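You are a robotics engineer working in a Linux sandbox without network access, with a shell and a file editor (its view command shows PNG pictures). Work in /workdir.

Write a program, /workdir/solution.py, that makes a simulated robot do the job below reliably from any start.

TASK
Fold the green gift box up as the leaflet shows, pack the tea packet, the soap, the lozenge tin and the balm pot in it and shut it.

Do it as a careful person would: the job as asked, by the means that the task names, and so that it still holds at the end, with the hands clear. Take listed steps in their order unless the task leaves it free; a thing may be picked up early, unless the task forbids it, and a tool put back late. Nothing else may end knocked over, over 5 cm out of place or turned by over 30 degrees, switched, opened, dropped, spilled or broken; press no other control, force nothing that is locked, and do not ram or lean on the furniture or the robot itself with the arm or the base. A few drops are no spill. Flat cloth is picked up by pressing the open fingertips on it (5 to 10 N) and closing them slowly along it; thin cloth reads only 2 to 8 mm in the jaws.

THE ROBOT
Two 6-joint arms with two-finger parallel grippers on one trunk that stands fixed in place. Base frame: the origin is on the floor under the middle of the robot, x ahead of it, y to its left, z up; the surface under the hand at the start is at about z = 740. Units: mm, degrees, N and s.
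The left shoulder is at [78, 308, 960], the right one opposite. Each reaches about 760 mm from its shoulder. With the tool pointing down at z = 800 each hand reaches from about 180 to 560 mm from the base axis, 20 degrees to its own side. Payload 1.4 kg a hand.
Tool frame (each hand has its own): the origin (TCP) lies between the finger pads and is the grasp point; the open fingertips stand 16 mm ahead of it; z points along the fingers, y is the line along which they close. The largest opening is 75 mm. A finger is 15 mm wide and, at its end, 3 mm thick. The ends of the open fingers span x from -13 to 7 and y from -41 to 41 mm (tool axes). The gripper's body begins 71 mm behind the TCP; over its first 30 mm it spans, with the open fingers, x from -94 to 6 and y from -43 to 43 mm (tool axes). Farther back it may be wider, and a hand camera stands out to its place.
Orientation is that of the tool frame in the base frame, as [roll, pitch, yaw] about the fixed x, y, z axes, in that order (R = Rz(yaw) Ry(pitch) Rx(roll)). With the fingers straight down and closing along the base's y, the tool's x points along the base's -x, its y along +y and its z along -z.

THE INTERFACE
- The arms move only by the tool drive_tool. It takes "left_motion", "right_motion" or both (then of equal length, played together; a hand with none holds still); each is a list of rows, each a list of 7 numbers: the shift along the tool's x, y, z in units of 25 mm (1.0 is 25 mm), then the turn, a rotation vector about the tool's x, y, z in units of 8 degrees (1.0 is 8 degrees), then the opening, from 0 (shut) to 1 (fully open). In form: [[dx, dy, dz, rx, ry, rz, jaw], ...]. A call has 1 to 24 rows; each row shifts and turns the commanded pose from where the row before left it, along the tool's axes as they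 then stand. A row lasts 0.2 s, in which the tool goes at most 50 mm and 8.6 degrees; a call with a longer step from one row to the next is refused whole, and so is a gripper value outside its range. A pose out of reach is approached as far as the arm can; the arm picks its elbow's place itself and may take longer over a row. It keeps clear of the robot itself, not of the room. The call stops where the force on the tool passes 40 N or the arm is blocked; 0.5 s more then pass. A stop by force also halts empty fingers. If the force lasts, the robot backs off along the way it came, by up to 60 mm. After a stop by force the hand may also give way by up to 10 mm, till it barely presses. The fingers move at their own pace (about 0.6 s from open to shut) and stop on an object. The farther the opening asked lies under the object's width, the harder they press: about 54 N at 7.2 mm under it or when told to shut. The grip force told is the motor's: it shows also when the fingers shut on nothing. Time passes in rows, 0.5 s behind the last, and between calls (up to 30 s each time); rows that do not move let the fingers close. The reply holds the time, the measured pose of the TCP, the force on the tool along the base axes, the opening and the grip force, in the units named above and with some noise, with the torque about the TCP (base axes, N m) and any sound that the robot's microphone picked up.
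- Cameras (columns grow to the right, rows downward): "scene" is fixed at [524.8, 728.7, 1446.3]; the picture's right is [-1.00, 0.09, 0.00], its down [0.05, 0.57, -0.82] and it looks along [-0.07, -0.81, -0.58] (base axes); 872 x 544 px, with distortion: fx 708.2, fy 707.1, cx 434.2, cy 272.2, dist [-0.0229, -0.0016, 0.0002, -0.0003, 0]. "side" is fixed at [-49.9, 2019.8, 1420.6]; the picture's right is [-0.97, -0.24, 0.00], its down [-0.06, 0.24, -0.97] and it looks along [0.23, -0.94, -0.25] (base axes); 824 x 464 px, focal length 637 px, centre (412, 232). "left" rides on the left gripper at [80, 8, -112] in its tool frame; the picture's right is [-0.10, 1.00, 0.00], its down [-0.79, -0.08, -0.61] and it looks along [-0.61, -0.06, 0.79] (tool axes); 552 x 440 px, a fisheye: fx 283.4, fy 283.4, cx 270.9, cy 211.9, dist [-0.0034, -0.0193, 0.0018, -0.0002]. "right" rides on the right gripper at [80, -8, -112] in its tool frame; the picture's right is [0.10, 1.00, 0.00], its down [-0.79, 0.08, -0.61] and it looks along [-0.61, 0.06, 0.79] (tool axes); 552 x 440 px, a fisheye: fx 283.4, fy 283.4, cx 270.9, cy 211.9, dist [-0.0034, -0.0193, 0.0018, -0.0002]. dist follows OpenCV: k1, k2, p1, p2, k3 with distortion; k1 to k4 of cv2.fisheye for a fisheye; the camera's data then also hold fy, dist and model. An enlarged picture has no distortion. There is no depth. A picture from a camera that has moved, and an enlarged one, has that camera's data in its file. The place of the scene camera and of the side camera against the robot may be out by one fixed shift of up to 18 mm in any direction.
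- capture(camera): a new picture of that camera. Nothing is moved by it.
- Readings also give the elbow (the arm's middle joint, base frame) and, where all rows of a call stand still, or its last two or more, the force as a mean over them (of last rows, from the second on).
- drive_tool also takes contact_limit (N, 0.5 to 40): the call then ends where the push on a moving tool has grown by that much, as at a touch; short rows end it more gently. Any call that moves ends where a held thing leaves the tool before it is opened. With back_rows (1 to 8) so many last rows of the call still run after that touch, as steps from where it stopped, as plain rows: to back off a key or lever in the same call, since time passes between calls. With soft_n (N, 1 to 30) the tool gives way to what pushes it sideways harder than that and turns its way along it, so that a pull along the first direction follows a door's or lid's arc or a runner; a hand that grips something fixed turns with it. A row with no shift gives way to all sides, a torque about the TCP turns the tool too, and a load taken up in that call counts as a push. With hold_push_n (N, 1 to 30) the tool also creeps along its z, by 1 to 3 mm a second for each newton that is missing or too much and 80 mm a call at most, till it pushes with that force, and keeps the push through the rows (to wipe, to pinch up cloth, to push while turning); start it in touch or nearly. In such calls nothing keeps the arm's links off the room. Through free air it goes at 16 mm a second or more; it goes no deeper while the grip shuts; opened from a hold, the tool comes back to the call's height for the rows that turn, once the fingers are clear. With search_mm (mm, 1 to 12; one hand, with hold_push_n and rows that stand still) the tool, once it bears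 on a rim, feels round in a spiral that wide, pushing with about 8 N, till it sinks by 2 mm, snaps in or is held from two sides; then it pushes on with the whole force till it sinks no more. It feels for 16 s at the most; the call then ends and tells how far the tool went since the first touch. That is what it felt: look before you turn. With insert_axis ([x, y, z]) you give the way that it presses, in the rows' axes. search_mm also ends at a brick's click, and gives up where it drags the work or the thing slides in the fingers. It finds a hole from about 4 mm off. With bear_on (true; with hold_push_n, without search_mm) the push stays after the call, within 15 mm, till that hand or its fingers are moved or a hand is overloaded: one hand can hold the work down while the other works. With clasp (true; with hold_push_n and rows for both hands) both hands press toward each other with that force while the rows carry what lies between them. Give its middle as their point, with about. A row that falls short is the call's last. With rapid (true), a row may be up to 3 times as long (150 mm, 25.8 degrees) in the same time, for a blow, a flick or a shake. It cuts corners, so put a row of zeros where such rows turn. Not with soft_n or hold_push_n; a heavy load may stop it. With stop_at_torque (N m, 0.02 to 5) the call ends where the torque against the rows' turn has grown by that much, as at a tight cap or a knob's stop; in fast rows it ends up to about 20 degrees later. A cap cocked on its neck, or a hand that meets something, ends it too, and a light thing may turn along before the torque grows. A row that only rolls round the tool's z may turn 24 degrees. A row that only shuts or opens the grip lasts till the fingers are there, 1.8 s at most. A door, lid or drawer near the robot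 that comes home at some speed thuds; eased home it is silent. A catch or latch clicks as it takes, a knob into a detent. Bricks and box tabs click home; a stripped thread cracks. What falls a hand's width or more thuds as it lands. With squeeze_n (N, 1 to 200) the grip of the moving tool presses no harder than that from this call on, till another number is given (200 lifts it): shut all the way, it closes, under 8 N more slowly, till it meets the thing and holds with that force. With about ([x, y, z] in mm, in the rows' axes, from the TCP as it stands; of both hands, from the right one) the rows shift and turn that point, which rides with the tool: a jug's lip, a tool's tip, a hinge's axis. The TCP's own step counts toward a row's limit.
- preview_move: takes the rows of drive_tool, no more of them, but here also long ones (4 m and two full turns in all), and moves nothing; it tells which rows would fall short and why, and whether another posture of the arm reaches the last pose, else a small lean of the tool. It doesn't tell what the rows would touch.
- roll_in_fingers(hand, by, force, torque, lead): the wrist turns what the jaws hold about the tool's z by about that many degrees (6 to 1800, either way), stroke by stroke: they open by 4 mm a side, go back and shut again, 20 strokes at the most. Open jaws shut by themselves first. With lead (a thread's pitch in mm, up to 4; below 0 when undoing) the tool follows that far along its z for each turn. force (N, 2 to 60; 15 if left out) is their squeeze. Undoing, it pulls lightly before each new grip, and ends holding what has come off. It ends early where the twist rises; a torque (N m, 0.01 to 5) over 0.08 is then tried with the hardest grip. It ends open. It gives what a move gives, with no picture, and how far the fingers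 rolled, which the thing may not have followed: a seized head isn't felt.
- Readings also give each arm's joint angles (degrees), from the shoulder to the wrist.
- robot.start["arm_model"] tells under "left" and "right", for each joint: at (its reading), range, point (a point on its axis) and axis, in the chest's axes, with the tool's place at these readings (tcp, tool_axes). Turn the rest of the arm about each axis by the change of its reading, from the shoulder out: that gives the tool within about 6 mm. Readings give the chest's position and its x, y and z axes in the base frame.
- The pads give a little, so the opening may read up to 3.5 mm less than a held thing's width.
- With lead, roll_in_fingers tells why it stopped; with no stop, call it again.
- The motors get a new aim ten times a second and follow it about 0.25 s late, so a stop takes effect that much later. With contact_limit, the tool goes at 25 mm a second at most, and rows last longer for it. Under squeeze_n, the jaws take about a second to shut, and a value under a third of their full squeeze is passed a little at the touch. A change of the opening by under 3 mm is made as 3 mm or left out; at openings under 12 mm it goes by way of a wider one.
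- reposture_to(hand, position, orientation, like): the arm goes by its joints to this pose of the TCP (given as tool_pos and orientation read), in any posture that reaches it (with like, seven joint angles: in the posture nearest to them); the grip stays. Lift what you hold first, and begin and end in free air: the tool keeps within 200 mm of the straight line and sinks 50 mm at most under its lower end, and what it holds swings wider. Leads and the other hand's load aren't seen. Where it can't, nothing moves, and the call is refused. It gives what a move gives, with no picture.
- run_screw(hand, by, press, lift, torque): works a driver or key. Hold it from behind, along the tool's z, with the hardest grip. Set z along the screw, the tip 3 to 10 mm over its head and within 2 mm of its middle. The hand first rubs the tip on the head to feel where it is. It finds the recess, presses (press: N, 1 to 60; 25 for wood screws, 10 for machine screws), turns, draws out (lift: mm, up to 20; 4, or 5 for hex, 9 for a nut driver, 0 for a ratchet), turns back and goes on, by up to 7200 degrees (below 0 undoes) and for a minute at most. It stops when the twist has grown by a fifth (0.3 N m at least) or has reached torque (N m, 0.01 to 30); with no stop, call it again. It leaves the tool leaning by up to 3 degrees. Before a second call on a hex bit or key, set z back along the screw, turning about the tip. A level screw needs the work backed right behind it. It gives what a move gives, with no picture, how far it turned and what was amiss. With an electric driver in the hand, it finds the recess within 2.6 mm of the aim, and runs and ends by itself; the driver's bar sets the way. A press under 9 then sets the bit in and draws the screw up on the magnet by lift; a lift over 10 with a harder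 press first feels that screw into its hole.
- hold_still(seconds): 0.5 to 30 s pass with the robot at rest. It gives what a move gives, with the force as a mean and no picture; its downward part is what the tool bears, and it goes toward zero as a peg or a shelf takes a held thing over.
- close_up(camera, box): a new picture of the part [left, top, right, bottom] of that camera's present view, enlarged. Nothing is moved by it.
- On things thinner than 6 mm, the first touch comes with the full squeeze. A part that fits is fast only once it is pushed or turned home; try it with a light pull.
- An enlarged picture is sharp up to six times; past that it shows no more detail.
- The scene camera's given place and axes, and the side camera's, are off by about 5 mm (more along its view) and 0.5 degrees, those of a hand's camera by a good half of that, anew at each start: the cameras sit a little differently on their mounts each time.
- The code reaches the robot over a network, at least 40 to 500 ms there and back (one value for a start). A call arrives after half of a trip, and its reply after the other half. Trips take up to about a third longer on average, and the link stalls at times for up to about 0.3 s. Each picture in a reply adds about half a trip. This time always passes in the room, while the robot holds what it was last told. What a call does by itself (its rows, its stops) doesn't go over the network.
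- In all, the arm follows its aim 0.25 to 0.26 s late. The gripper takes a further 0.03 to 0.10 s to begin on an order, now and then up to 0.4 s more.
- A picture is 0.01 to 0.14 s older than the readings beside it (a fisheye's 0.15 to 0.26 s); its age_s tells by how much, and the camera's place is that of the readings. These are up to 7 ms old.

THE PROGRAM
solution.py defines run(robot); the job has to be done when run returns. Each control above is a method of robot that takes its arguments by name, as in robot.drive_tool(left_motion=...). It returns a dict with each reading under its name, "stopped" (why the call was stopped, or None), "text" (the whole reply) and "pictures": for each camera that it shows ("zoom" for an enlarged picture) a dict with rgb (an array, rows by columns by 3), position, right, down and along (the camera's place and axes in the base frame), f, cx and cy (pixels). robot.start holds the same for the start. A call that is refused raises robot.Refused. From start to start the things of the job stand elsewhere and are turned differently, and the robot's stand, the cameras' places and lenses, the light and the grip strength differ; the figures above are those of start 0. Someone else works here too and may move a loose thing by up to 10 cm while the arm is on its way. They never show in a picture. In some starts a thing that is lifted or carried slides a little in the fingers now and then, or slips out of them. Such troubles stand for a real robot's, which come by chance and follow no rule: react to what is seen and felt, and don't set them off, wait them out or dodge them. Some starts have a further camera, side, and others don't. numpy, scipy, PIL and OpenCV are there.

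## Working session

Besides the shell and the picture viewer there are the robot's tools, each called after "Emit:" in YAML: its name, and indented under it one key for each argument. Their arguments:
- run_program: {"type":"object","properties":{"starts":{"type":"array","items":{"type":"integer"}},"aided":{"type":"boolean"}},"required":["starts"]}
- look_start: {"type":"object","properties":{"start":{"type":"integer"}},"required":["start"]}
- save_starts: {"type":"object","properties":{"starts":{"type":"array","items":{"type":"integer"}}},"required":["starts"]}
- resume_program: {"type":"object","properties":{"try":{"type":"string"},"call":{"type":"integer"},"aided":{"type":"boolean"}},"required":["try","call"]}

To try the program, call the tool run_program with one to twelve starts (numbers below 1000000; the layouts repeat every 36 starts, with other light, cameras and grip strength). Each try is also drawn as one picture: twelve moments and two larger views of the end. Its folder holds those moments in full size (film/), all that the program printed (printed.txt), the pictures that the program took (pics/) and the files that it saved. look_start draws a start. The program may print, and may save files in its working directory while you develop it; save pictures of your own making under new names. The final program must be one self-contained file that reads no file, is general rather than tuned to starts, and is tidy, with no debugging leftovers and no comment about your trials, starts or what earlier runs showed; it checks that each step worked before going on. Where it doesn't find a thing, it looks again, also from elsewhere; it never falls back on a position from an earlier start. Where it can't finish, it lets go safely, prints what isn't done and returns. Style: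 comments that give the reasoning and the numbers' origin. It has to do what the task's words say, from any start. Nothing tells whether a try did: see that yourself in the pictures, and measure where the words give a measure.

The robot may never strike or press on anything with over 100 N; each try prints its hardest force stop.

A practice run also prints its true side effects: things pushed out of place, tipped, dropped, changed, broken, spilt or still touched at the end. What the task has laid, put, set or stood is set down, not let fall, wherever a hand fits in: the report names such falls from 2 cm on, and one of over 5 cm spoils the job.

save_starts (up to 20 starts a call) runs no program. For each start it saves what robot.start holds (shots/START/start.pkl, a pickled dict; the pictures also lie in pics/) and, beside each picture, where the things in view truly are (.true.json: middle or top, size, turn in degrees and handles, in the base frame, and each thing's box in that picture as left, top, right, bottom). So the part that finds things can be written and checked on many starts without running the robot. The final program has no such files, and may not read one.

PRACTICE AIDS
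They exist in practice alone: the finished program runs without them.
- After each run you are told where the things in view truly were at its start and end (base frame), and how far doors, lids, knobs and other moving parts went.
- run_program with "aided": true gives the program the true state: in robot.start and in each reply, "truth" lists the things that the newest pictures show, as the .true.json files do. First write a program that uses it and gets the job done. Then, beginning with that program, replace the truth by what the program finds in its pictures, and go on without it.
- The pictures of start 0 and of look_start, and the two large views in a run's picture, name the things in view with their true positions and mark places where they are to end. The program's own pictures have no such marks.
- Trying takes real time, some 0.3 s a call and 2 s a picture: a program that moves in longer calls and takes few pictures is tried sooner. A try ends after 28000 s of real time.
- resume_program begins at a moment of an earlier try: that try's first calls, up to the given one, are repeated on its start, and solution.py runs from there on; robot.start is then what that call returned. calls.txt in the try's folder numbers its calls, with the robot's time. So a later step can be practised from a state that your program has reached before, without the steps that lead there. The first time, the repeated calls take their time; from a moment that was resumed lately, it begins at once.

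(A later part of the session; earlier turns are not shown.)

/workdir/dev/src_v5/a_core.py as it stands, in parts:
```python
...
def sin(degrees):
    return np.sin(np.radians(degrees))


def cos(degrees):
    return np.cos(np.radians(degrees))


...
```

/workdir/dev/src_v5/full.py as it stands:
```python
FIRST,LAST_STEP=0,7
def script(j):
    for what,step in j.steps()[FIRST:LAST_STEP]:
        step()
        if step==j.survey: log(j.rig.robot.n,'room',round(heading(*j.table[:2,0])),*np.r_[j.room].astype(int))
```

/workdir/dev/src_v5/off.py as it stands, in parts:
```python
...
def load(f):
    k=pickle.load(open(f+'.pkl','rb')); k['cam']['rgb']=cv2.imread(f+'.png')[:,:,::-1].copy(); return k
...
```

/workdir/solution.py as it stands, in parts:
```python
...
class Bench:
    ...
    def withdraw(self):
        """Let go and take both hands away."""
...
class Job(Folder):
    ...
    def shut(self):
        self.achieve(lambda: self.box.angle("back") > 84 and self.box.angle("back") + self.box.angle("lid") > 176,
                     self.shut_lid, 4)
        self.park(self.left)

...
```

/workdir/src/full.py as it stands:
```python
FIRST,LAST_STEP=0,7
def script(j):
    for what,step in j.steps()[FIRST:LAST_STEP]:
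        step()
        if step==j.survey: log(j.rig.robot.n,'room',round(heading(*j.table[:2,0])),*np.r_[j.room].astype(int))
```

```bash
cd /workdir/src && cat d_goods.py z_dev.py lg; A=1 ./lg 060 575 645 | cut -d'#' -f1 | cut -c1-220
```

```text
# --------------------------------------------------------------------------
# The goods and the table
# --------------------------------------------------------------------------

BOARD = TABLE + 8   # top of the board on which the goods lie
LEVELS = (BOARD, TABLE + 1, TABLE + 21)   # on it, on the table or the card, on one another
# Size; tints in plain and in bright light; place in the box. A tint is red less
# green and green less blue, as parts of their sum. The places leave 16 mm for a
# finger before and behind each thing, and keep the lid's flaps free.
Good = namedtuple("Good", "name size tints place squeeze")
GOODS = [Good("tea packet", (66, 46, 20), [(0.07, 0.31), (0.11, 0.25), (0.02, 0.19)], (38, 30), 8),
         Good("soap", (60, 42, 20), [(0.08, -0.17), (0.09, -0.09)], (-38, -26), 15),
         Good("lozenge tin", (58, 38, 18), [(0.58, -0.02), (0.33, -0.01)], (38, -28), 15),
         Good("balm pot", (46, 46, 19), [(-0.19, -0.24), (-0.11, -0.14)], (-38, 32), 15)]
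# Board, table top, card and the grey robot.
OTHER_TINTS = [(0.17, 0.13), (0.24, 0.11), (0.08, 0.11), (0.1, 0.16), (-0.2, 0.12), (-0.15, 0.03), (0, 0)]


def likeness(picture, good):
    """How much each pixel is of this thing's colour: 0 to 1, and a half where bleached."""
    rgb = cv2.GaussianBlur(picture.rgb, (0, 0), 0.7)
    tint = -np.diff(rgb) / (rgb.sum(2, keepdims=True) + 15)

    def distance(tints):
        return np.min([np.hypot(tint[..., 0] - u, tint[..., 1] - v) for u, v in tints], 0)

    others = OTHER_TINTS + [tint for other in GOODS if other is not good for tint in other.tints]
    like = np.clip(0.5 + (distance(others) - distance(good.tints)) / 0.1, 0, 1)
    return np.float32(np.maximum(like, 0.5 * (rgb[..., 1] > 240)))


def good_outline(good):
    """Points round the foot of a thing, and their outward normals."""
    length, width, _ = good.size
    if length == width:
        normals = np.array([(cos(angle), sin(angle), 0) for angle in range(0, 360, 15)])
        return normals * width / 2, normals
    normals = np.repeat([(1, 0, 0), (0, 1, 0), (-1, 0, 0), (0, -1, 0)], 6, 0)
    along = np.cross(UP, normals) * np.tile(np.linspace(-0.8, 0.8, 6), 4)[:, None]
    return (normals + along) * good.size / 2, normals


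def fit_good(pictures, likes, good, near):
    """The pose of a thing's foot within 18 mm of a guess, and how much of its outline shows."""
    flat_points, flat_normals = good_outline(good)
    steps = np.linspace(-1, 1, 13)
    slides = np.array(corners(steps, steps, [0.0]))
    for reach, swing in ((18, 90), (6, 18), (2, 4)):
        scores = np.zeros((len(steps), len(slides)))
        seen = np.full_like(scores, 8)   # a few points in view prove little
        for row, step in enumerate(steps):
            pose = near @ turn(UP * step * swing)
            points, normals = apply(pose, flat_points), flat_normals @ pose[:3, :3].T
            for picture, like in zip(pictures, likes):
                # The outline is the foot on the near side and the top on the far one.
                far = ((picture.pose[:3, 3] - points) * normals).sum(1) < 0
                rim = points + np.outer(far, pose[:3, 2]) * good.size[2] + reach * (slides @ near[:3, :3].T)[:, None]
                for offset in np.array([1, 2, 4]) * max(1, reach / 12):
                    inner, outer = (picture.pixels(rim + s * offset * normals) for s in (-1, 1))
                    clear = picture.clear[picture.cells(outer)]
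                    scores[row] += ((picture.sample(like, inner) - picture.sample(like, outer)) * clear).sum(1)
                    seen[row] += clear.sum(1)
        best = np.unravel_index(scores.argmax(), scores.shape)
        near = near @ shift(*reach * slides[best[1]]) @ turn(UP * steps[best[0]] * swing)
    return near, scores[best] / seen[best]


def find_good(pictures, good, centre, reach):
    """The pose of a thing that lies within reach of `centre`, or None."""
    cell = 4.0
    span = np.arange(-reach - 60, reach + 60, cell)
    grid = np.stack(np.meshgrid(span, span, [0.0]), -1)[:, :, 0] + centre
    likes = [likeness(picture, good) for picture in pictures]
    plan, seen = 0, 0.01
    for picture, like in zip(pictures, likes):
        at = picture.pixels(grid + UP * good.size[2] / 2)
        plan += picture.sample(like * picture.clear, at)
        seen += picture.sample(np.float32(picture.clear), at)
    # A patch of the thing's size stands out; a large cloth of its colour does not.
    patch = cv2.blur(plan / seen, (9, 9)) - 1.3 * cv2.blur(plan / seen, (31, 31))
    patch[np.linalg.norm(grid - centre, axis=2) > reach] = -1
    fits = []
    while len(fits) < 9 and patch.max() > 0.1:
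        spot = grid[np.unravel_index(patch.argmax(), patch.shape)]
        patch[np.linalg.norm(grid - spot, axis=2) < 45] = -1
        fits += [fit_good(pictures, likes, good, shift(*spot[:2], level)) for level in LEVELS]
    # In doubt it lies at the height of `centre`.
    pose, share = max(fits, key=lambda fit: fit[1] - abs(fit[0][2, 3] - centre[2]) / 200, default=(None, 0))
    find_good.shares = [round(float(f[1]), 2) for f in fits]
    return pose if share > 0.25 else None


def find_edge(pictures, points):
    """The table's near edge as its normal and its distance from the robot's axis.

    It is the straight border between bright and dark that passes nearer than
    the points; where none shows, the nearest point is taken for it.
    """
    lights = [np.log(cv2.GaussianBlur(picture.rgb[..., 1], (0, 0), 1) + 5) for picture in pictures]
    best = (8, np.array([1.0, 0, 0]), points[:, 0].min())
    for angle in range(-60, 61):
        normal = np.array([cos(angle), sin(angle), 0])
        distances = (points @ normal).min() - np.arange(-60, 120, 3)   # a corner may overhang
        line = np.outer(np.arange(-600, 600, 10), np.cross(UP, normal)) + UP * TABLE
        scores = 0
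        for picture, light in zip(pictures, lights):
            inner, outer = (picture.pixels(line + np.outer(distances + s, normal)[:, None]) for s in (7, -7))
            step = np.clip(picture.sample(light, inner) - picture.sample(light, outer), -0.5, 0.5)
            scores += (step * picture.clear[picture.cells(inner)] * picture.clear[picture.cells(outer)]).sum(1)
        if scores.max() > best[0]:
            best = scores.max(), normal, distances[scores.argmax()]
    return best[1:]


import pickle,base64,zlib,traceback,time
np.set_printoptions(precision=1,suppress=True,linewidth=200)
LOG=open('log.txt','w')
def log(*a): print(*a,file=LOG); LOG.flush()
class Proxy:
    def __init__(s,robot,n=0): s.robot=robot; s.start=robot.start; s.truth=robot.start.get('truth'); s.n=n; s.t=0; s.stops=''
    def __getattr__(s,name):
        if name=='Refused': return s.robot.Refused
        def call(**kw):
            s.n+=1; r=getattr(s.robot,name)(**kw); s.truth=r.get('truth',s.truth); s.t=r.get('t',s.t)
            if name=='drive_tool':
                odd=[l[:150] for l in r['text'].split('\n') if not l.startswith(('t:','left_','right_','chest','left joints','right joints','stops so far'))]
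                if odd: log(s.n,' NOTE',*odd)
            return r
        return call
def fmt(a): return ' '.join(f'{SHORT[f]}:{v:.0f}' for f,v in a.items() if abs(v)>1.5)
LAST={}
def changed(a):
    d={f:v for f,v in a.items() if abs(v-LAST.get(f,0))>1.4}; LAST.update(d); return ' '.join(f'{SHORT[f]}:{v:.0f}' for f,v in d.items())
def truth_text():
    t=JOB.rig.robot.truth
    if not t: return ''
    b=true_box(t); tl=[x['tilt'] for x in t if x['name']=='green gift box']
    return '| '+(' '.join(f'{v:.0f}' for v in b)+(f' tilt{tl[0]}' if tl[0]>1 else '') if b is not None else '')+' '+changed(true_angles(t))+tab(true_angles(t))
def tab(t):
    a,b,c=(t.get(k,0) for k in('front','top','inner'))
    return ' TAB %.1f %.2f'%(-75.6-48.4*cos(a)-6*cos(a+b)-49.4*cos(a+b+c),48.4*sin(a)+6*sin(a+b)+49.4*sin(a+b+c)) if a+b+c>250 and not JOB.box.locked else ''
def snapshot(name,pts=None):
    p=JOB.box.close_up(JOB.box.outline() if pts is None else pts); cv2.imwrite(f's{JOB.rig.robot.n:04d}_{name.split()[0]}.jpg',np.uint8(p.rgb[:,:,::-1]))
def note(tag,snap=False,arm=None):
    arms=arm if isinstance(arm,tuple) else (arm or JOB.right,)
    if snap and SNAPS: snapshot(tag,apply(arms[0].pose,TIP)+np.array(corners((-70,70),(-70,70),(-10,70))))
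    elif TRUTH: JOB.rig.robot.close_up(camera='scene',box=near_box(apply(arms[0].pose,TIP)))
    out=[]
    for a in arms:
        tip=abs(a.way.at[2]-16)<.1; at=pad(np.sign(round(a.way.at[1],1)),a.width) if tip else TIP; B=inv(JOB.box.pose); i=lambda v:','.join(f'{x:.0f}' for x in v)
        out.append(f'{a.name[0]}[{i(apply(B@a.pose,at))}] lag[{i(apply(B@a.way.pose,a.way.at if tip else TIP)-apply(B@a.pose,at))}] F[{i(B[:3,:3]@a.force)}] w{a.width:.0f}/{a.grip:.0f}')
    log(JOB.rig.robot.n,tag,*out,truth_text())
SNAPS=True; TRUTH=False
def near_box(p):
    w=Picture(JOB.rig.robot.start['pictures']['scene']); JOB.box.place_cameras(w); u,v=w.pixels(p); return [int(u-50),int(v-40),int(u+50),int(v+40)]
def dump(job):
    r=job.rig.robot; job.rig.robot=None; s=dict(n=r.n,start={k:v for k,v in r.start.items() if k not in('pictures','truth')},clicks=job.rig.clicks,
        cams={k:{**{a:b for a,b in v.items() if a!='rgb'},'shape':v['rgb'].shape} for k,v in r.start['pictures'].items()},
        arms=[a.__dict__|{'way':tuple(a.way)} for a in job.rig.arms],box={k:v for k,v in job.box.__dict__.items() if k not in('rig','latest')},
        job={k:v for k,v in job.__dict__.items() if k not in('rig','left','right','box')}); job.rig.robot=r
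    return pickle.dumps(s)
def pack_pictures(pictures): return [({k:v for k,v in p.data.items() if k!='rgb'},cv2.imencode('.jpg',np.uint8(p.rgb),[cv2.IMWRITE_JPEG_QUALITY,96,cv2.IMWRITE_JPEG_SAMPLING_FACTOR,cv2.IMWRITE_JPEG_SAMPLING_FACTOR_444])[1],p.arm and p.arm.name) for p in pictures]
_learn=Tracker.learn
def learn(self,pictures):
    st=dump(JOB); s0=self.state.copy(); ok=_learn(self,pictures); r=JOB.rig.robot
    pickle.dump((st,pack_pictures(pictures),r.truth),open(f'k{r.n:04d}.pk','wb'))
    err=''
    if r.truth:
        b=true_box(r.truth); ta=true_angles(r.truth); d={f:self.angle(f)-v for f,v in ta.items() if abs(self.angle(f)-v)>(10 if f in('top','inner') else 4.5)}
        if d: err+=' ERR '+fmt(d)
        if b is not None and (np.hypot(*(self.state[:2]-b[:2]))>18 or abs(wrap(self.state[2]-b[2]))>3): err+=f' PLACE {b}'
    log(r.n,' look',''.join(p.arm.name[0] if p.arm else 's' for p in pictures),'' if ok else 'FAILED','%d/%d'%self.agreement,' '.join(f'{v:.0f}' for v in self.state[:3]%[1e9,-1e9,360]),err,'#',fmt({f:self.angle(f) for f in FOLDS}))
    return ok
Tracker.learn=learn
_find_good=find_good
def find_good(pictures,good,centre,reach,*a):
    p=_find_good(pictures,good,centre,reach,*a); r=JOB.rig.robot; t={t['name']:t for t in r.truth or []}.get(good.name); e=''
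    pickle.dump((dump(JOB),pack_pictures(pictures),r.truth,good.name,centre,reach),open(f'g{r.n:04d}{good.name[0]}.pk','wb'))
    if t and p is not None:
        d=p[:2,3]-t['centre'][:2]; y=wrap(heading(*p[:2,0])-t['yaw'],180)*(good.size[0]!=46); e=f'{d} {y:.0f}'+' ERR'*int(np.hypot(*d)>16 or abs(y)>8)
    log(r.n,' look',good.name,reach,find_good.shares,'FAILED' if p is None else e); return p
def traced(cls,name):
    f=getattr(cls,name)
    def g(self,*a):
        n=self.rig.robot.n; open(f'ck_{n}.pk','wb').write(dump(JOB)); tag=name+''.join(' '+(SHORT.get(x,x) if isinstance(x,str) else x.name if isinstance(x,Good) else '%d,%d,%d'%(*x[:2,3],heading(*x[:2,0])%360)) for x in a[:1])
        try: r=f(self,*a)
        except Trouble as e: log(n,tag,'!!',str(e)[:110]); raise
        log(n,tag,truth_text() or '~ '+changed({f:self.box.angle(f) for f in FOLDS})); return r
    setattr(cls,name,g)
for _n in 'slide carry pinch flatten fold_ear crease_top roll_front press_tabs crease_back shut_lid pack'.split(): traced(Job,_n)
def run(robot):
    global JOB
    if CHECK:
        s=pickle.loads(zlib.decompress(base64.b64decode(CHECK))); JOB=restore(s,Proxy(robot,s['n']))
    else: JOB=Job(Proxy(robot))
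    t0=time.time()
    try: script(JOB)
    except Trouble as e: log('TROUBLE',e)
    except Exception: log(traceback.format_exc())
    log('end',JOB.rig.robot.n,JOB.rig.robot.t,'real',round(time.time()-t0))
VERBOSE=SPLIT=False; SNAP_AT=()
_play=Bench.play
def play(self,arm,*ways,**o):
    import sys
    f=sys._getframe(1); tag=f'{f.f_code.co_name[:5]}{f.f_lineno-f.f_code.co_firstlineno}'
    for part in ([[w] for w in ways] if SPLIT and tag in SPLIT else [ways]):
        _play(self,arm,*part,**o)
        if VERBOSE is True or VERBOSE and tag in VERBOSE: note(tag,tag in SNAP_AT,arm)
Bench.play=play
#!/usr/bin/env python3
# lg [run[.start]] [from [to]] ; A=1 all looks
import sys,glob,os,re
rs=sorted(glob.glob('/workdir/runs/*'),key=lambda d:[int(v) for v in re.findall(r'\d+',d)]); a=sys.argv[1:] or [os.path.basename(rs[-1])[:3]]
lo,hi=(list(map(int,a[1:]))+[0,9999][len(a)-1:])
for d in rs:
    b=os.path.basename(d)
    if not(b==a[0].replace('.','_start') or b[:3]==a[0]): continue
    print('\n==',b,end=''); last=None; seen=set()
    for l in open(d+'/log.txt'):
        l=l.rstrip(); w=l.split()
        if not w or re.fullmatch(r' +[~^]+',l) or w[0].isdigit() and not lo<=int(w[0])<=hi: continue
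        if not os.environ.get('A'):
            if ' look ' in l:
                l=l.split('#')[0]; key=re.sub(r'[-\d./\[\] ]','',l.split('ERR')[-1])
                if not re.search('ERR|FAILED|PLACE',l) or ('FAILED' not in l and key in seen): continue
                seen.add(key)
            if 'left the tool' in l and 'NOTE' in l: continue
            if w[1:2] in(['pinch'],['flatten']) and '!!' not in l:
                m=re.search(r'\b'+w[2]+r':(-?\d+)',l); v=w[1][0]+(m[1] if m else '=')
                print(' '+v if last==w[2] else f'; {w[0]} {w[2]} {v}',end=''); last=w[2]; continue
            if '!!' not in l and w[1:2] in(['slide'],['carry']): print(f'; >{",".join(w[4:7]) if w[3]=="|" else w[2]}',end=''); last=None; continue
            if '!!' not in l: l=re.sub(r'\| \d+ -\d+ \d+','',l)
            print('; '+' '.join(l.split())[:170],end='')
        else: print('\n'+l[:200],end='')
        last=None
    print('\n'+''.join(open(d+'/printed.txt').readlines()[-1:]),end='')

== 060_start0
578  look r  133/163 413 -175 181  ERR rbe:8 
580  look soap 30 [0.46, 0.58, 0.22] [1.3 6.2] -0
584  look lozenge tin 30 [0.52, 0.57, 0.39] [-2.6 -3. ] -0
589  look lozenge tin 30 [0.49, 0.51, 0.42, 0.24, 0.51, 0.22] [-5. -5.] -2
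593  look l  154/242 413 -175 181  ERR rbe:8 
599  look l  222/285 414 -173 181  ERR rbe:8 
601  look lozenge tin 30 [0.19, 0.38, 0.13] [-1.5  5.5] -1
580 pack lozenge tin | 416 -180 181
605  look lozenge tin 30 [0.24, 0.34, 0.18] [-3.5  5.5] -1
610  look lozenge tin 30 [0.24, 0.27, 0.21] [ 6.5 -6.1] 84 ERR
601 pack lozenge tin !! the lozenge tin lies otherwise than it seemed
617  look rs  344/395 412 -171 180  
620  look lozenge tin 30 [0.31, 0.45, 0.28] [-1.2  7.2] 0
624  look lozenge tin 30 [0.25, 0.34, 0.26] [-0.2  6.6] 2
628  look r  146/212 412 -171 180  
636  look r  197/260 411 -171 180  
638  look lozenge tin 30 [0.29, 0.43, 0.26] [-0.5  3.9] -1
617 pack lozenge tin | 414 -176 179
641  look balm pot 30 [0.69, 0.5, 0.34] [-1.5  6.6] 0
638 pack balm pot | 414 -176 179
end 690 1096.6 real 850
Trying again: the lozenge tin lies otherwise than it seemed
```

```bash
cd /workdir/src && cat t10.py off.py && python3 - <<'E'
import pickle,numpy as np
for n in ('0580s','0601l','0638l'):
    st,pics,tr,name,c,r=pickle.load(open(f'/workdir/runs/060_start0/g{n}.pk','rb'))
    d={t['name']:t for t in tr}; b=d['green gift box']
    for k in ('tea packet','soap','lozenge tin','balm pot'):
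        if k in d:
            y=np.radians(b['yaw']); R=np.array([[np.cos(y),np.sin(y)],[-np.sin(y),np.cos(y)]])
            print(n,k,R@(np.array(d[k]['centre'][:2])-b['centre'][:2]),d[k]['centre'][2],d[k]['yaw']-b['yaw'])
E
python3 t10.py 060.0/610l 060.0/601l
```

```text
# t10.py run.start/NNx ... : replay goods searches, draw
from off import *
ims=[]
for a in sys.argv[1:]:
    run,n=a.split('/'); j,ps,t,name,c,reach=replay(run,n); g=[g for g in GOODS if g.name==name][0]; T={x['name']:x for x in t}
    p=find_good(ps,g,c,reach); print(a,find_good.shares,None if p is None else (p[:2,3]-T[name]['centre'][:2],round(wrap(heading(*p[:2,0])-T[name]['yaw'],180))))
    for q in ps:
        u=q.pixels(np.array(T[name]['centre'],float)); r=int(90*q.per_mm(np.array(T[name]['centre'],float))); im=np.uint8(q.rgb[:,:,::-1]*(.6+.4*q.clear[...,None])); lk=np.uint8(255*likeness(q,g))[...,None].repeat(3,2)
        top=q.pixels(np.array(T[name]['centre'],float)+[0,0,10]); v=q.rgb[q.cells(top)]; print('  ',v,np.round(100*-np.diff(v)/(v.sum()+15)))
        for i in(im,lk):
            o=cv2.resize(cv2.getRectSubPix(i,(2*r,2*r),tuple(u)),(300,300))
            if p is not None:
                for w in q.pixels(apply(p,good_outline(g)[0]+UP*g.size[2])): cv2.circle(o,tuple(int(x) for x in (w-u)*150/r+150),1,(0,0,255),-1)
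            ims.append(o)
mosaic(ims,8,1760)
import glob,pickle,os,sys,time,json
for _f in sorted(glob.glob('/workdir/src/[a-y]_*.py')): exec(compile(open(_f).read(),_f,'exec'))
np.set_printoptions(precision=1,suppress=True,linewidth=200)
def load(f):
    k=pickle.load(open(f+'.pkl','rb')); k['cam']['rgb']=cv2.imread(f+'.png')[:,:,::-1].copy(); return k
class Fake:
    def __init__(s,start): s.start=start
def shot(i):
    st=pickle.load(open(f'/workdir/shots/{i}/start.pkl','rb')); th={}
    for f in glob.glob(f'/workdir/shots/{i}/pics/*.true.json'):
        for t in json.load(open(f))['things']: th.setdefault(t['name'],t)
    return st,list(th.values())
def mosaic(ims,cols=3,W=1700):
    w=W//cols; ims=[cv2.resize(i,(w,int(w*i.shape[0]/i.shape[1])),interpolation=cv2.INTER_AREA) for i in ims]; H=max(i.shape[0] for i in ims)
    ims=[np.pad(i,((0,H-i.shape[0]),(0,0),(0,0))) for i in ims]
    while len(ims)%cols: ims.append(ims[0]*0)
    cv2.imwrite('/tmp/a.png',np.vstack([np.hstack(ims[i:i+cols]) for i in range(0,len(ims),cols)]))
def replay(run,n):
    d=pickle.load(open(glob.glob(f'/workdir/runs/{run.replace(".","_start")}/'+(f'k{int(n):04d}' if str(n).isdigit() else f'g{int(n[:-1]):04d}{n[-1]}')+'.pk')[0],'rb'))
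    j=restore(pickle.loads(d[0]),Fake(None))
    return (j,[j.box.prepare({**p,'rgb':cv2.imdecode(e,1)},a and getattr(j,a)) for p,e,a in d[1]],*d[2:])
def plan_view(p):
    x,y=np.meshgrid(np.arange(50,850,2.5),np.arange(300,-700,-2.5)); return np.uint8(p.sample(p.rgb*(.4+.6*p.clear[...,None]).astype('f4'),p.pixels(np.stack([x,y,x*0+TABLE],-1))))[:,:,::-1].copy()
0580s tea packet [39.09363532 30.65432559] 752.0 0.0
0580s soap [-35.92096536 -25.76206994] 752.0 -1.0
0580s lozenge tin [-139.72756609 -276.29188782] 757.0 89.0
0580s balm pot [-133.37904192 -180.45506692] 757.0 87.0
0601l tea packet [39.55253712 31.31448239] 752.0 0.0
0601l soap [-35.4658843  -26.38505354] 752.0 0.0
0601l lozenge tin [ 49.50371738 -28.86835579] 751.0 181.0
0601l balm pot [-130.19190007 -181.75552029] 757.0 88.0
0638l tea packet [38.43558311 32.6757701 ] 752.0 -359.0
0638l soap [-35.55820686 -25.62447901] 752.0 0.0
0638l lozenge tin [ 40.46512278 -26.29779151] 751.0 -179.0
0638l balm pot [-125.83891952 -182.22394556] 757.0 -270.0
060.0/610l [0.23, 0.32, 0.21] (array([-1.2,  4.6]), 3)
   [137.  77.  83.] [19. -2.]
   [48. 52. 57.] [-2. -3.]
060.0/601l [0.19, 0.38, 0.13] (array([-1.5,  5.5]), -1)
   [228. 158. 159.] [12. -0.]
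   [158.  47.  51.] [41. -1.]
```

View /tmp/a.png

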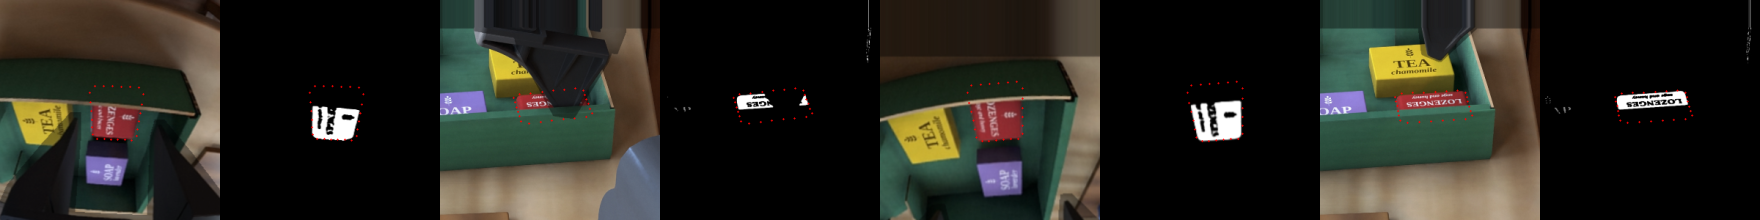

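```bash
cd /workdir/src && cat > h_run.py <<'E'

def run(robot):
    job = Job(robot)
    steps = job.steps()
    for index, (_, step) in enumerate(steps):
        try:
            step()
        except (Trouble, robot.Refused) as trouble:
            with suppress(Trouble, robot.Refused):
                job.withdraw()
            print(f"Stopped because {trouble}. Not done: {'; '.join(what for what, _ in steps[index:])}.")
            return
    print("The box is folded, packed and shut.")
E
cat > mkfinal <<'E'
#!/bin/sh
cd /workdir/src && cat [a-h]_*.py > ../solution.py && python3 -m py_compile ../solution.py && wc -l ../solution.py
E
chmod +x mkfinal; ./mk full.py; nproc; cat c_see.py
```

```text
2
# --------------------------------------------------------------------------
# Pictures
# --------------------------------------------------------------------------

# One open finger's outline in its hand's picture, as lines in tool axes with the
# number of points to take on each; averaged from pictures of both hands.
FINGER_LINES = [((6.7, 57.3, -45.7), (6.1, 44.2, -12.9), 10),
                ((6.1, 44.2, -12.9), (5.5, 40.2, 12.8), 8),
                ((4.9, 39.6, 15.7), (4.3, 38.0, 15.9), 3),
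                ((2.5, 37.5, 15.9), (-7.4, 37.0, 13.7), 3),
                ((-7.4, 37.0, 13.7), (-41.1, 38.1, -28.2), 12)]


def corners(xs, ys, zs):
    return [(x, y, z) for x in xs for y in ys for z in zs]


def hand_parts(width):
    """Corners (tool axes) of the two fingers, the gripper's body and the wrist."""
    fingers = [corners((-9, 6), (s * width / 2, s * (width / 2 + 3)), [16])
               + corners((-62, 7), (s * width / 2, s * (width / 2 + 23)), (-54, -70)) for s in (1, -1)]
    return [np.array(part, float) for part in (
        *fingers, corners((-100, 7), (-62, 62), (-70, -90)),
        corners((-85, 0), (-42, 42), (-90, -260)))]


class Picture:
    """A picture and its lens. `pose` is the camera's as given, until it is corrected."""

    DIRECTIONS = 12   # edge directions told apart

    def __init__(self, data, arm=None):
        self.data, self.arm = data, arm
        self.rgb = np.asarray(data["rgb"], np.float32)
        self.given = frame(data["right"], data["down"], data["along"], data["position"])
        self.pose = self.given
        self.clear = np.ones(self.rgb.shape[:2], np.uint8)   # 0 where the robot is in the way
        self.green = cv2.GaussianBlur(self.rgb[..., 1] - self.rgb[..., 0], (0, 0), 0.6)
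        # The card has a fifth to a third more green than red; wood has less.
        self.card = ((self.green > 0.14 * self.rgb[..., 1] + 2)
                     & (self.rgb[..., 1] > 0.95 * self.rgb[..., 2]))

    def pixels(self, points, pose=None):
        """Columns and rows at which points of the base frame show."""
        pose = self.pose if pose is None else pose
        x, y, z = np.moveaxis((points - pose[:3, 3]) @ pose[:3, :3], -1, 0)
        data = self.data
        k = data.get("dist")
        if data.get("model") == "fisheye":
            off = np.hypot(x, y) + 1e-9
            angle = np.minimum(np.arctan2(off, z), 1.7)
            scale = angle * np.polyval([*k[3::-1], 1], angle ** 2) / off
        else:
            scale = 1 / np.maximum(z, 1.0)
            if k is not None:
                scale *= np.polyval([k[1], k[0], 1], np.minimum((x * x + y * y) * scale ** 2, 2))
        return np.stack([data["f"] * x * scale + data["cx"] - 0.5,
                         data.get("fy", data["f"]) * y * scale + data["cy"] - 0.5], -1)

    def per_mm(self, points):
        return self.data["f"] / np.linalg.norm(points - self.pose[:3, 3], axis=-1)

    def edge_pixels(self, points, along, pose=None):
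        """Where edge points show, and the edges' normals in the picture."""
        at = self.pixels(points, pose)
        run = unit(self.pixels(points + 0.1 * along, pose) - at)
        return at, np.stack([-run[..., 1], run[..., 0]], -1)

    @staticmethod
    def sample(image, at):
        """The image at a grid of pixels, 0 outside it."""
        at = at.astype(np.float32)
        return cv2.remap(image, at[..., 0], at[..., 1], cv2.INTER_LINEAR)

    def cells(self, at):
        """Rows and columns for looking pixels up; what is outside goes to the border."""
        size = self.clear.shape
        return tuple(np.clip(np.round(at[..., 1 - k]), 0, size[k] - 1).astype(int) for k in (0, 1))

    def mask_robot(self, arms):
        """Mark the border and what the hands and forearms hide."""
        self.clear[:] = 1
        for arm in arms:
            pose = arm.pose
            _, points, _ = arm.chain(arm.joints + arm.offsets)
            cube = np.array(corners(*[(-35, 35)] * 3))
            links = [np.vstack([points[k] + cube, points[k + 1] + cube]) for k in (1, 2)]
            for part in [apply(pose, part) for part in hand_parts(arm.width)] + links:
                # Midpoints too, since a fisheye bends straight edges.
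                part = ((part[:, None] + part) / 2).reshape(-1, 3)
                part = part[unit(part - self.pose[:3, 3]) @ self.pose[:3, 2] > 0.1]
                if len(part) > 2:
                    cv2.fillConvexPoly(self.clear, cv2.convexHull(self.pixels(part).astype(np.int32)), 0)
        if self.data.get("model") == "fisheye":
            rows, columns = np.indices(self.clear.shape)
            # The corners beyond this radius are black.
            self.clear[np.hypot(columns - self.data["cx"], rows - self.data["cy"]) > self.data["f"]] = 0
        self.clear = cv2.erode(self.clear, np.ones((9, 9)), borderValue=0)

    def map_edges(self):
        """For each direction, every pixel's distance to where green ends that way."""
        near = np.ones((5, 5), np.uint8)
        level = np.maximum(cv2.dilate(self.green, near), 6) / (cv2.dilate(np.uint8(self.card), near) + 1e-6)
        fall = [-cv2.Sobel(self.green, cv2.CV_32F, *order) / 8 / level for order in ((1, 0), (0, 1))]
        # An edge loses at least a sixth of the green from one pixel to the next.
        edges = cv2.Canny(*(np.int16(1000 * np.clip(f, -5, 5)) for f in fall), 130, 190, L2gradient=True) > 0
        facing = heading(*fall)
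        step = 360 / self.DIRECTIONS
        self.distances = np.array([
            cv2.distanceTransform(np.uint8(~(edges & (np.abs(wrap(facing - k * step)) < step))), cv2.DIST_L2, 3)
            for k in range(self.DIRECTIONS)])

    def edge_distance(self, at, normals):
        """Distance to the nearest like edge, and whether the place can be seen."""
        direction = np.round(heading(normals[..., 0], normals[..., 1]) * self.DIRECTIONS / 360)
        cells = self.cells(at)
        return self.distances[(direction.astype(int) % self.DIRECTIONS, *cells)], self.clear[cells] > 0

    def steepest_fall(self, image, at, normals, reach):
        """Along each normal: where the image falls most, and its values before and after."""
        steps = np.arange(-reach - 1.5, reach + 1.6, 0.25)
        profile = self.sample(image, at[:, None] + normals[:, None] * steps[:, None])
        fall = cv2.blur(profile[:, 3:-9] - profile[:, 9:-3], (3, 1))
        best, rows = fall.argmax(1), np.arange(len(at))
        return steps[6:-6][best], profile[rows, best], profile[rows, best + 12]


def find_mount(picture, mount):
    """A hand camera's true place on its hand, from the outline of the open fingers.

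    None where they do not stand out dark against what lies behind them.
    """
    points, along = [], []
    for a, b, count in FINGER_LINES:
        points += [np.add(a, np.subtract(b, a) * (k + 0.5) / count) for k in range(count)]
        along += [unit(np.subtract(b, a))] * count
    points = np.vstack([points, np.multiply(points, (1, -1, 1))])
    along = np.vstack([along, np.multiply(along, (-1, 1, -1))])
    darkness, error = -picture.rgb.max(2), np.zeros(6)
    for reach in (22, 12, 6, 3, 2):
        at, normals = picture.edge_pixels(points, along, mount @ nudge(error))
        offset, inside, outside = picture.steepest_fall(darkness, at, normals, reach)
        found, sharp = at + normals * offset[:, None], outside < 1.2 * inside - 3

        def misses(values):
            miss = ((picture.pixels(points, mount @ nudge(values)) - found) * normals).sum(1)
            return np.r_[miss * sharp, values[:3] / 8, values[3:] / 0.6]

        fit = least_squares(misses, error, loss="cauchy", f_scale=max(0.5, reach / 5))
        error = fit.x
    return mount @ nudge(error) if np.mean(sharp & (np.abs(fit.fun[:-6]) < 1)) > 0.8 else None


# --------------------------------------------------------------------------
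# Following the blank, and the arms' errors along with it
# --------------------------------------------------------------------------

class Tracker:
    """A Kalman filter that is fed the blank's edges as the cameras show them.

    The hands lie up to 15 mm and 5 degrees off their readings. The blank is a
    known shape on a known plane, so every picture of it also tells about those
    errors, and they are part of the state.
    """

    PLACE = slice(0, 3)     # the base's x, y and heading
    ANGLES = slice(3, 17)   # the folds
    SCENE = slice(17, 23)   # the scene camera's shift and turn
    # For each arm: six joint offsets, six values of passing play, its footing.
    ARMS = {"left": 23, "right": 41}
    PLAY = np.array([0.2, 0.2, 0.25, 0.4, 0.4, 0.4])   # scatter between pictures, degrees

    def __init__(self, rig):
        self.rig = rig
        self.state = np.zeros(59)
        arm = np.r_[[1.0, 1.5, 2, 2, 2.5, 2], self.PLAY, [2.0] * 3, [0.4] * 3]
        self.spread = np.diag(np.r_[[20.0, 20, 4], [0.3] * 14, [12.0] * 3, [0.5] * 3, arm, arm] ** 2)
        pictures = rig.robot.start["pictures"]
        self.given_mounts = {arm.name: inv(arm.reading) @ Picture(pictures[arm.name]).given
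                             for arm in rig.arms}
        self.mounts = {}
        self.latest = []                 # the pictures last learnt from
        self.outcomes = [{}]             # sets of angles, one of which the last move has left
        self.loose = set()               # folds that have been worked on
        self.locked = set()              # folds that can no longer move
        self.watched = EDGE_IS_CUT.copy()   # the edge points in use

    @property
    def pose(self):
        return lying(*self.state[self.PLACE])

    def poses(self):
        return panel_poses(self.pose, self.state[self.ANGLES])

    def angle(self, fold):
        return self.state[3 + FOLDS.index(fold)]

    def fold_frame(self, fold):
        """Origin amid the fold, y along it, x the way its flap points when flat."""
        panel = PANELS[fold]
        return (self.poses()[NAMES.index(panel.parent)]
                @ frame(panel.out, np.cross(UP, panel.out), UP, panel.hinge))

    def forget(self, first, values, doubts):
        part = slice(first, first + len(values))
        self.state[part] = values
        self.spread[part, :] = self.spread[:, part] = 0
        self.spread[part, part] = np.diag(np.square(doubts))

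    def expect(self, fold, angle=None, doubt=3.0):
        """Say what a fold's angle should be after a move (None: as it was)."""
        if fold not in self.locked:
            self.loose.add(fold)
            doubt = min(doubt, 4) if fold == "top" else doubt   # too narrow to be searched for
            self.forget(3 + FOLDS.index(fold), [self.angle(fold) if angle is None else angle], [doubt])

    def watch_creases(self, *panels):
        """Once these panels stand, their creases may show as outlines too."""
        self.watched |= np.isin(NAMES, panels)[EDGE_OWNERS]

    def expect_place(self, pose=None, doubt=8.0):
        """Say where the base should be after a move (None: where it was)."""
        pose = self.pose if pose is None else pose
        self.forget(0, [*pose[:2, 3], heading(*pose[:2, 0])], [doubt, doubt, doubt / 3])

    def place_cameras(self, *pictures):
        """Pass the state on to the arms and the pictures.

        Each picture also learns which part of the state moves its camera, and how.
        """
        for arm in self.rig.arms:
            errors = self.state[self.ARMS[arm.name]:]
            arm.offsets, arm.footing = errors[:6] + errors[6:12], nudge(errors[12:18], WORK)
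        for picture in pictures:
            arm = picture.arm
            if arm is None:
                picture.pose = nudge(self.state[self.SCENE], picture.given[:3, 3]) @ picture.given
                picture.part, picture.twists = self.SCENE, nudge_twists(picture.pose[:3, 3])
                continue
            given = self.given_mounts[arm.name]
            joints = arm.solve(picture.given @ inv(given))
            tool, points, axes = arm.chain(joints + arm.offsets)
            picture.pose = arm.footing @ tool @ self.mounts.get(arm.name, given)
            picture.part = slice(self.ARMS[arm.name], self.ARMS[arm.name] + 18)
            picture.twists = np.vstack([twists(points, axes)] * 2 + [nudge_twists(WORK)])

    def prepare(self, data, arm=None):
        picture = Picture(data, arm)
        if arm and arm.name not in self.mounts and arm.width > WIDE - 0.6:
            mount = find_mount(picture, self.given_mounts[arm.name])
            if mount is not None:
                self.mounts[arm.name] = mount
        self.place_cameras(picture)
        picture.mask_robot(self.rig.arms)
        return picture

    def capture(self, arm=None):
        """A new picture from an arm's camera, or else from the scene camera."""
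        name = arm.name if arm else "scene"
        return self.prepare(self.rig.robot.capture(camera=name)["pictures"][name], arm)

    def close_up(self, points):
        """The part of the scene camera's view that holds the points, enlarged."""
        whole = Picture(self.rig.robot.start["pictures"]["scene"])
        self.place_cameras(whole)
        at, size = whole.pixels(points), np.array(whole.clear.shape[::-1])
        low = np.clip(at.min(0) - 20, 0, size - 60)
        box = [int(v) for v in (*low, *np.clip(at.max(0) + 20, low + 50, size - 1))]
        return self.prepare(self.rig.robot.close_up(camera="scene", box=box)["pictures"]["zoom"])

    def outline(self):
        """All corners of all panels."""
        return np.vstack([apply(pose, np.c_[panel.outline, np.zeros(len(panel.outline))])
                          for pose, panel in zip(self.poses(), PANELS.values())])

    def look(self, *arms, scene=False):
        """Take pictures and learn from them. False where they do not fit the blank."""
        pictures = [self.capture(arm) for arm in arms]
        return self.learn(pictures + [self.close_up(self.outline())] if scene else pictures)

    def edges(self, picture, chosen=True):
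        return showing_edges(self.poses(), picture.pose[:3, 3], picture.data["f"], self.watched & chosen)

    def find_flat_blank(self, picture):
        """Match the flat outline to the green in a plan view. Gives the share that fits."""
        cell = 5.0
        x, y = np.meshgrid(np.arange(-250, 1150, cell), np.arange(-950, 950, cell))
        at = picture.pixels(np.stack([x, y, np.full_like(x, TABLE)], -1))
        # Green speaks for the blank, bare table against it, hidden places say nothing.
        plan = picture.sample(np.float32(np.where(picture.card, 1, -1) * picture.clear), at)
        best = (-np.inf,)
        for yaw in range(0, 360, 3):
            stencil = np.zeros((131, 131), np.float32)
            for panel in PANELS.values():
                outline = panel.outline @ turn(UP * yaw)[:2, :2].T / cell + 65
                cv2.fillPoly(stencil, [np.int32(np.round(outline))], 1)
            _, score, _, (column, row) = cv2.minMaxLoc(cv2.matchTemplate(plan, stencil, cv2.TM_CCORR))
            best = max(best, (score / stencil.sum(), x[0, column + 65], y[row + 65, 0], yaw))
        self.forget(0, best[1:], [15, 15, 3])
        return best[0]

    def search_place(self, pictures, chosen, reach):
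        """Slide and turn the model over the table to where most chosen edges agree."""
        steps = np.linspace(-1, 1, 13)
        slides = np.array(corners(steps, steps, [0.0]))
        while reach > 2:
            turns = [turn(UP * step * reach / 3, self.pose[:3, 3]) for step in steps]
            # Where the edges leave a choice, the smaller change wins.
            scores = -2 * (np.square(slides).sum(1) + np.square(steps)[:, None])
            for picture in pictures:
                points, along, _ = self.edges(picture, chosen)
                normals = picture.edge_pixels(points, along)[1]
                slack = 1.5 + reach / 5 * picture.per_mm(points)
                for row, turned in zip(scores, turns):
                    distance, clear = picture.edge_distance(
                        picture.pixels(apply(turned, points) + reach * slides[:, None]), normals)
                    row += (np.maximum(0, 1 - distance / slack) * clear).sum(1)
            spin, slide = np.unravel_index(scores.argmax(), scores.shape)
            self.state[self.PLACE] += reach * np.r_[slides[slide, :2], steps[spin] / 3]
            reach /= 4

    def search_angle(self, pictures, k, chosen, doubt):
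        """Swing fold k to where most of the chosen edges agree."""
        expected, step = self.state[3 + k], max(1.0, doubt / 8)
        best = (-np.inf, expected)
        for angle in np.arange(max(-20, expected - 3 * doubt), min(170, expected + 3 * doubt), step):
            self.state[3 + k] = angle
            score = -((angle - expected) / doubt) ** 2
            for picture in pictures:
                points, along, _ = self.edges(picture, chosen)
                distance, clear = picture.edge_distance(*picture.edge_pixels(points, along))
                slack = 1.5 + (1 + step / 2) * picture.per_mm(points)
                score += (np.maximum(-0.2, 1 - distance / slack) * clear).sum()
            best = max(best, (score, angle))
        self.state[3 + k] = best[1]

    def measure(self, picture, reach):
        """Pixels from the model's edges to the picture's (nan: none), their slopes and panels."""
        points, along, index = self.edges(picture)
        at, normals = picture.edge_pixels(points, along)
        seen = picture.clear[picture.cells(at)] > 0
        points, index, at, normals = points[seen], index[seen], at[seen], normals[seen]
        slope = np.zeros((len(points), len(self.state)))
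        if not seen.any():
            return np.zeros(0), slope, index
        offset, inside, outside = picture.steepest_fall(picture.green, at, normals, reach)
        offset[(inside < 5) | (outside > 0.5 * inside)] = np.nan
        pull = np.stack([((picture.pixels(points + 0.1 * e) - at) * normals).sum(1) * 10
                         for e in np.eye(3)], 1)
        wrench = np.hstack([pull, np.cross(points, pull)])
        folds = np.array([self.fold_frame(fold) for fold in FOLDS])
        slope[:, self.PLACE] = wrench @ nudge_twists(self.pose[:3, 3])[[0, 1, 5]].T
        slope[:, self.ANGLES] = (wrench @ twists(folds[:, :3, 3], -folds[:, :3, 1]).T
                                 * MOVED_BY[EDGE_OWNERS[index]])
        slope[:, picture.part] = -wrench @ picture.twists.T
        return offset, slope, EDGE_OWNERS[index]

    def fit(self, pictures):
        """Move the state to the pictures. Gives its new spread, and for each panel
        how many of its edge points should show and how many do."""
        self.place_cameras(*pictures)
        before, weight = self.state.copy(), np.linalg.inv(self.spread)

        # Coarse: the place from the panels that are known, then the others in turn.
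        doubts = np.sqrt(self.spread.diagonal()[self.ANGLES])
        unsure = doubts > 4
        drift, camera = np.eye(len(self.state), 2), pictures[0].twists
        drift[pictures[0].part] = -(camera[:, :3] + np.cross(camera[:, 3:], self.pose[:3, 3]))[:, :2]
        reach = 3 * np.sqrt((drift.T @ self.spread @ drift).diagonal().max())
        self.search_place(pictures, ~(MOVED_BY & unsure).any(1)[EDGE_OWNERS], max(reach, 6))
        for k in np.flatnonzero(unsure):
            unsure[k] = False
            panels = MOVED_BY[:, k] & ~(MOVED_BY & unsure & (doubts > 10)).any(1)
            self.search_angle(pictures, k, panels[EDGE_OWNERS], doubts[k])

        # Fine: Gauss-Newton steps on the distances to the edges, in pixels.
        for reach in (8, 6, 4, 3, 2, 2, 2):
            offset, slope, owners = map(np.concatenate, zip(*(self.measure(p, reach) for p in pictures)))
            trust = np.nan_to_num(1 / (1 + (offset / (reach / 3)) ** 2))
            total = weight + slope.T @ (slope * trust[:, None])
            self.state += np.linalg.solve(
                total, slope.T @ np.nan_to_num(trust * offset) + weight @ (before - self.state))
            self.place_cameras(*pictures)
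        return (np.linalg.inv(total), np.bincount(owners, minlength=len(NAMES)),
                np.bincount(owners, np.abs(offset) < 1.2, len(NAMES)))

    def learn(self, pictures):
        """Learn from pictures. False, with nothing changed, where they do not fit the blank."""
        for picture in pictures:
            picture.map_edges()
            if picture.arm:
                self.forget(self.ARMS[picture.arm.name] + 6, np.zeros(6), self.PLAY)
        self.latest = pictures
        state, spread = self.state, self.spread
        best, trials = (-np.inf, state, spread), [(outcome, set()) for outcome in self.outcomes]
        self.agreement = 0, 0
        for outcome, doubted in trials:
            self.state, self.spread = state.copy(), spread.copy()
            for fold in {*outcome, *doubted}:
                self.expect(fold, outcome.get(fold), 35 if fold in doubted else 3)
            expected = self.state.copy()
            after, shown, found = self.fit(pictures)
            # One edge of a flap may line up with another by chance, so a fold
            # that is far from where it should be has to explain more.
            surprise = np.abs(self.state - expected)[self.ANGLES].max() / 4 + 2 * len(doubted)
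            score = found.sum() - 0.2 * shown.sum() - surprise
            if score > best[0] and found.sum() >= max(25, 0.55 * shown.sum()):
                best = score, self.state, after
                self.agreement = int(found.sum()), int(shown.sum())
            # A panel whose edges are missing is not where it was thought to be.
            missing = {fold for fold, n, k in zip(FOLDS, shown[1:], found[1:])
                       if n >= 8 and k < 0.45 * n} & self.loose - self.locked
            if missing - doubted and found.sum() > 0.3 * shown.sum():
                trials.append((outcome, doubted | missing))
        score, self.state, self.spread = best
        self.place_cameras(*pictures)
        if score > -np.inf:
            self.outcomes = [{}]
        return score > -np.inf
```

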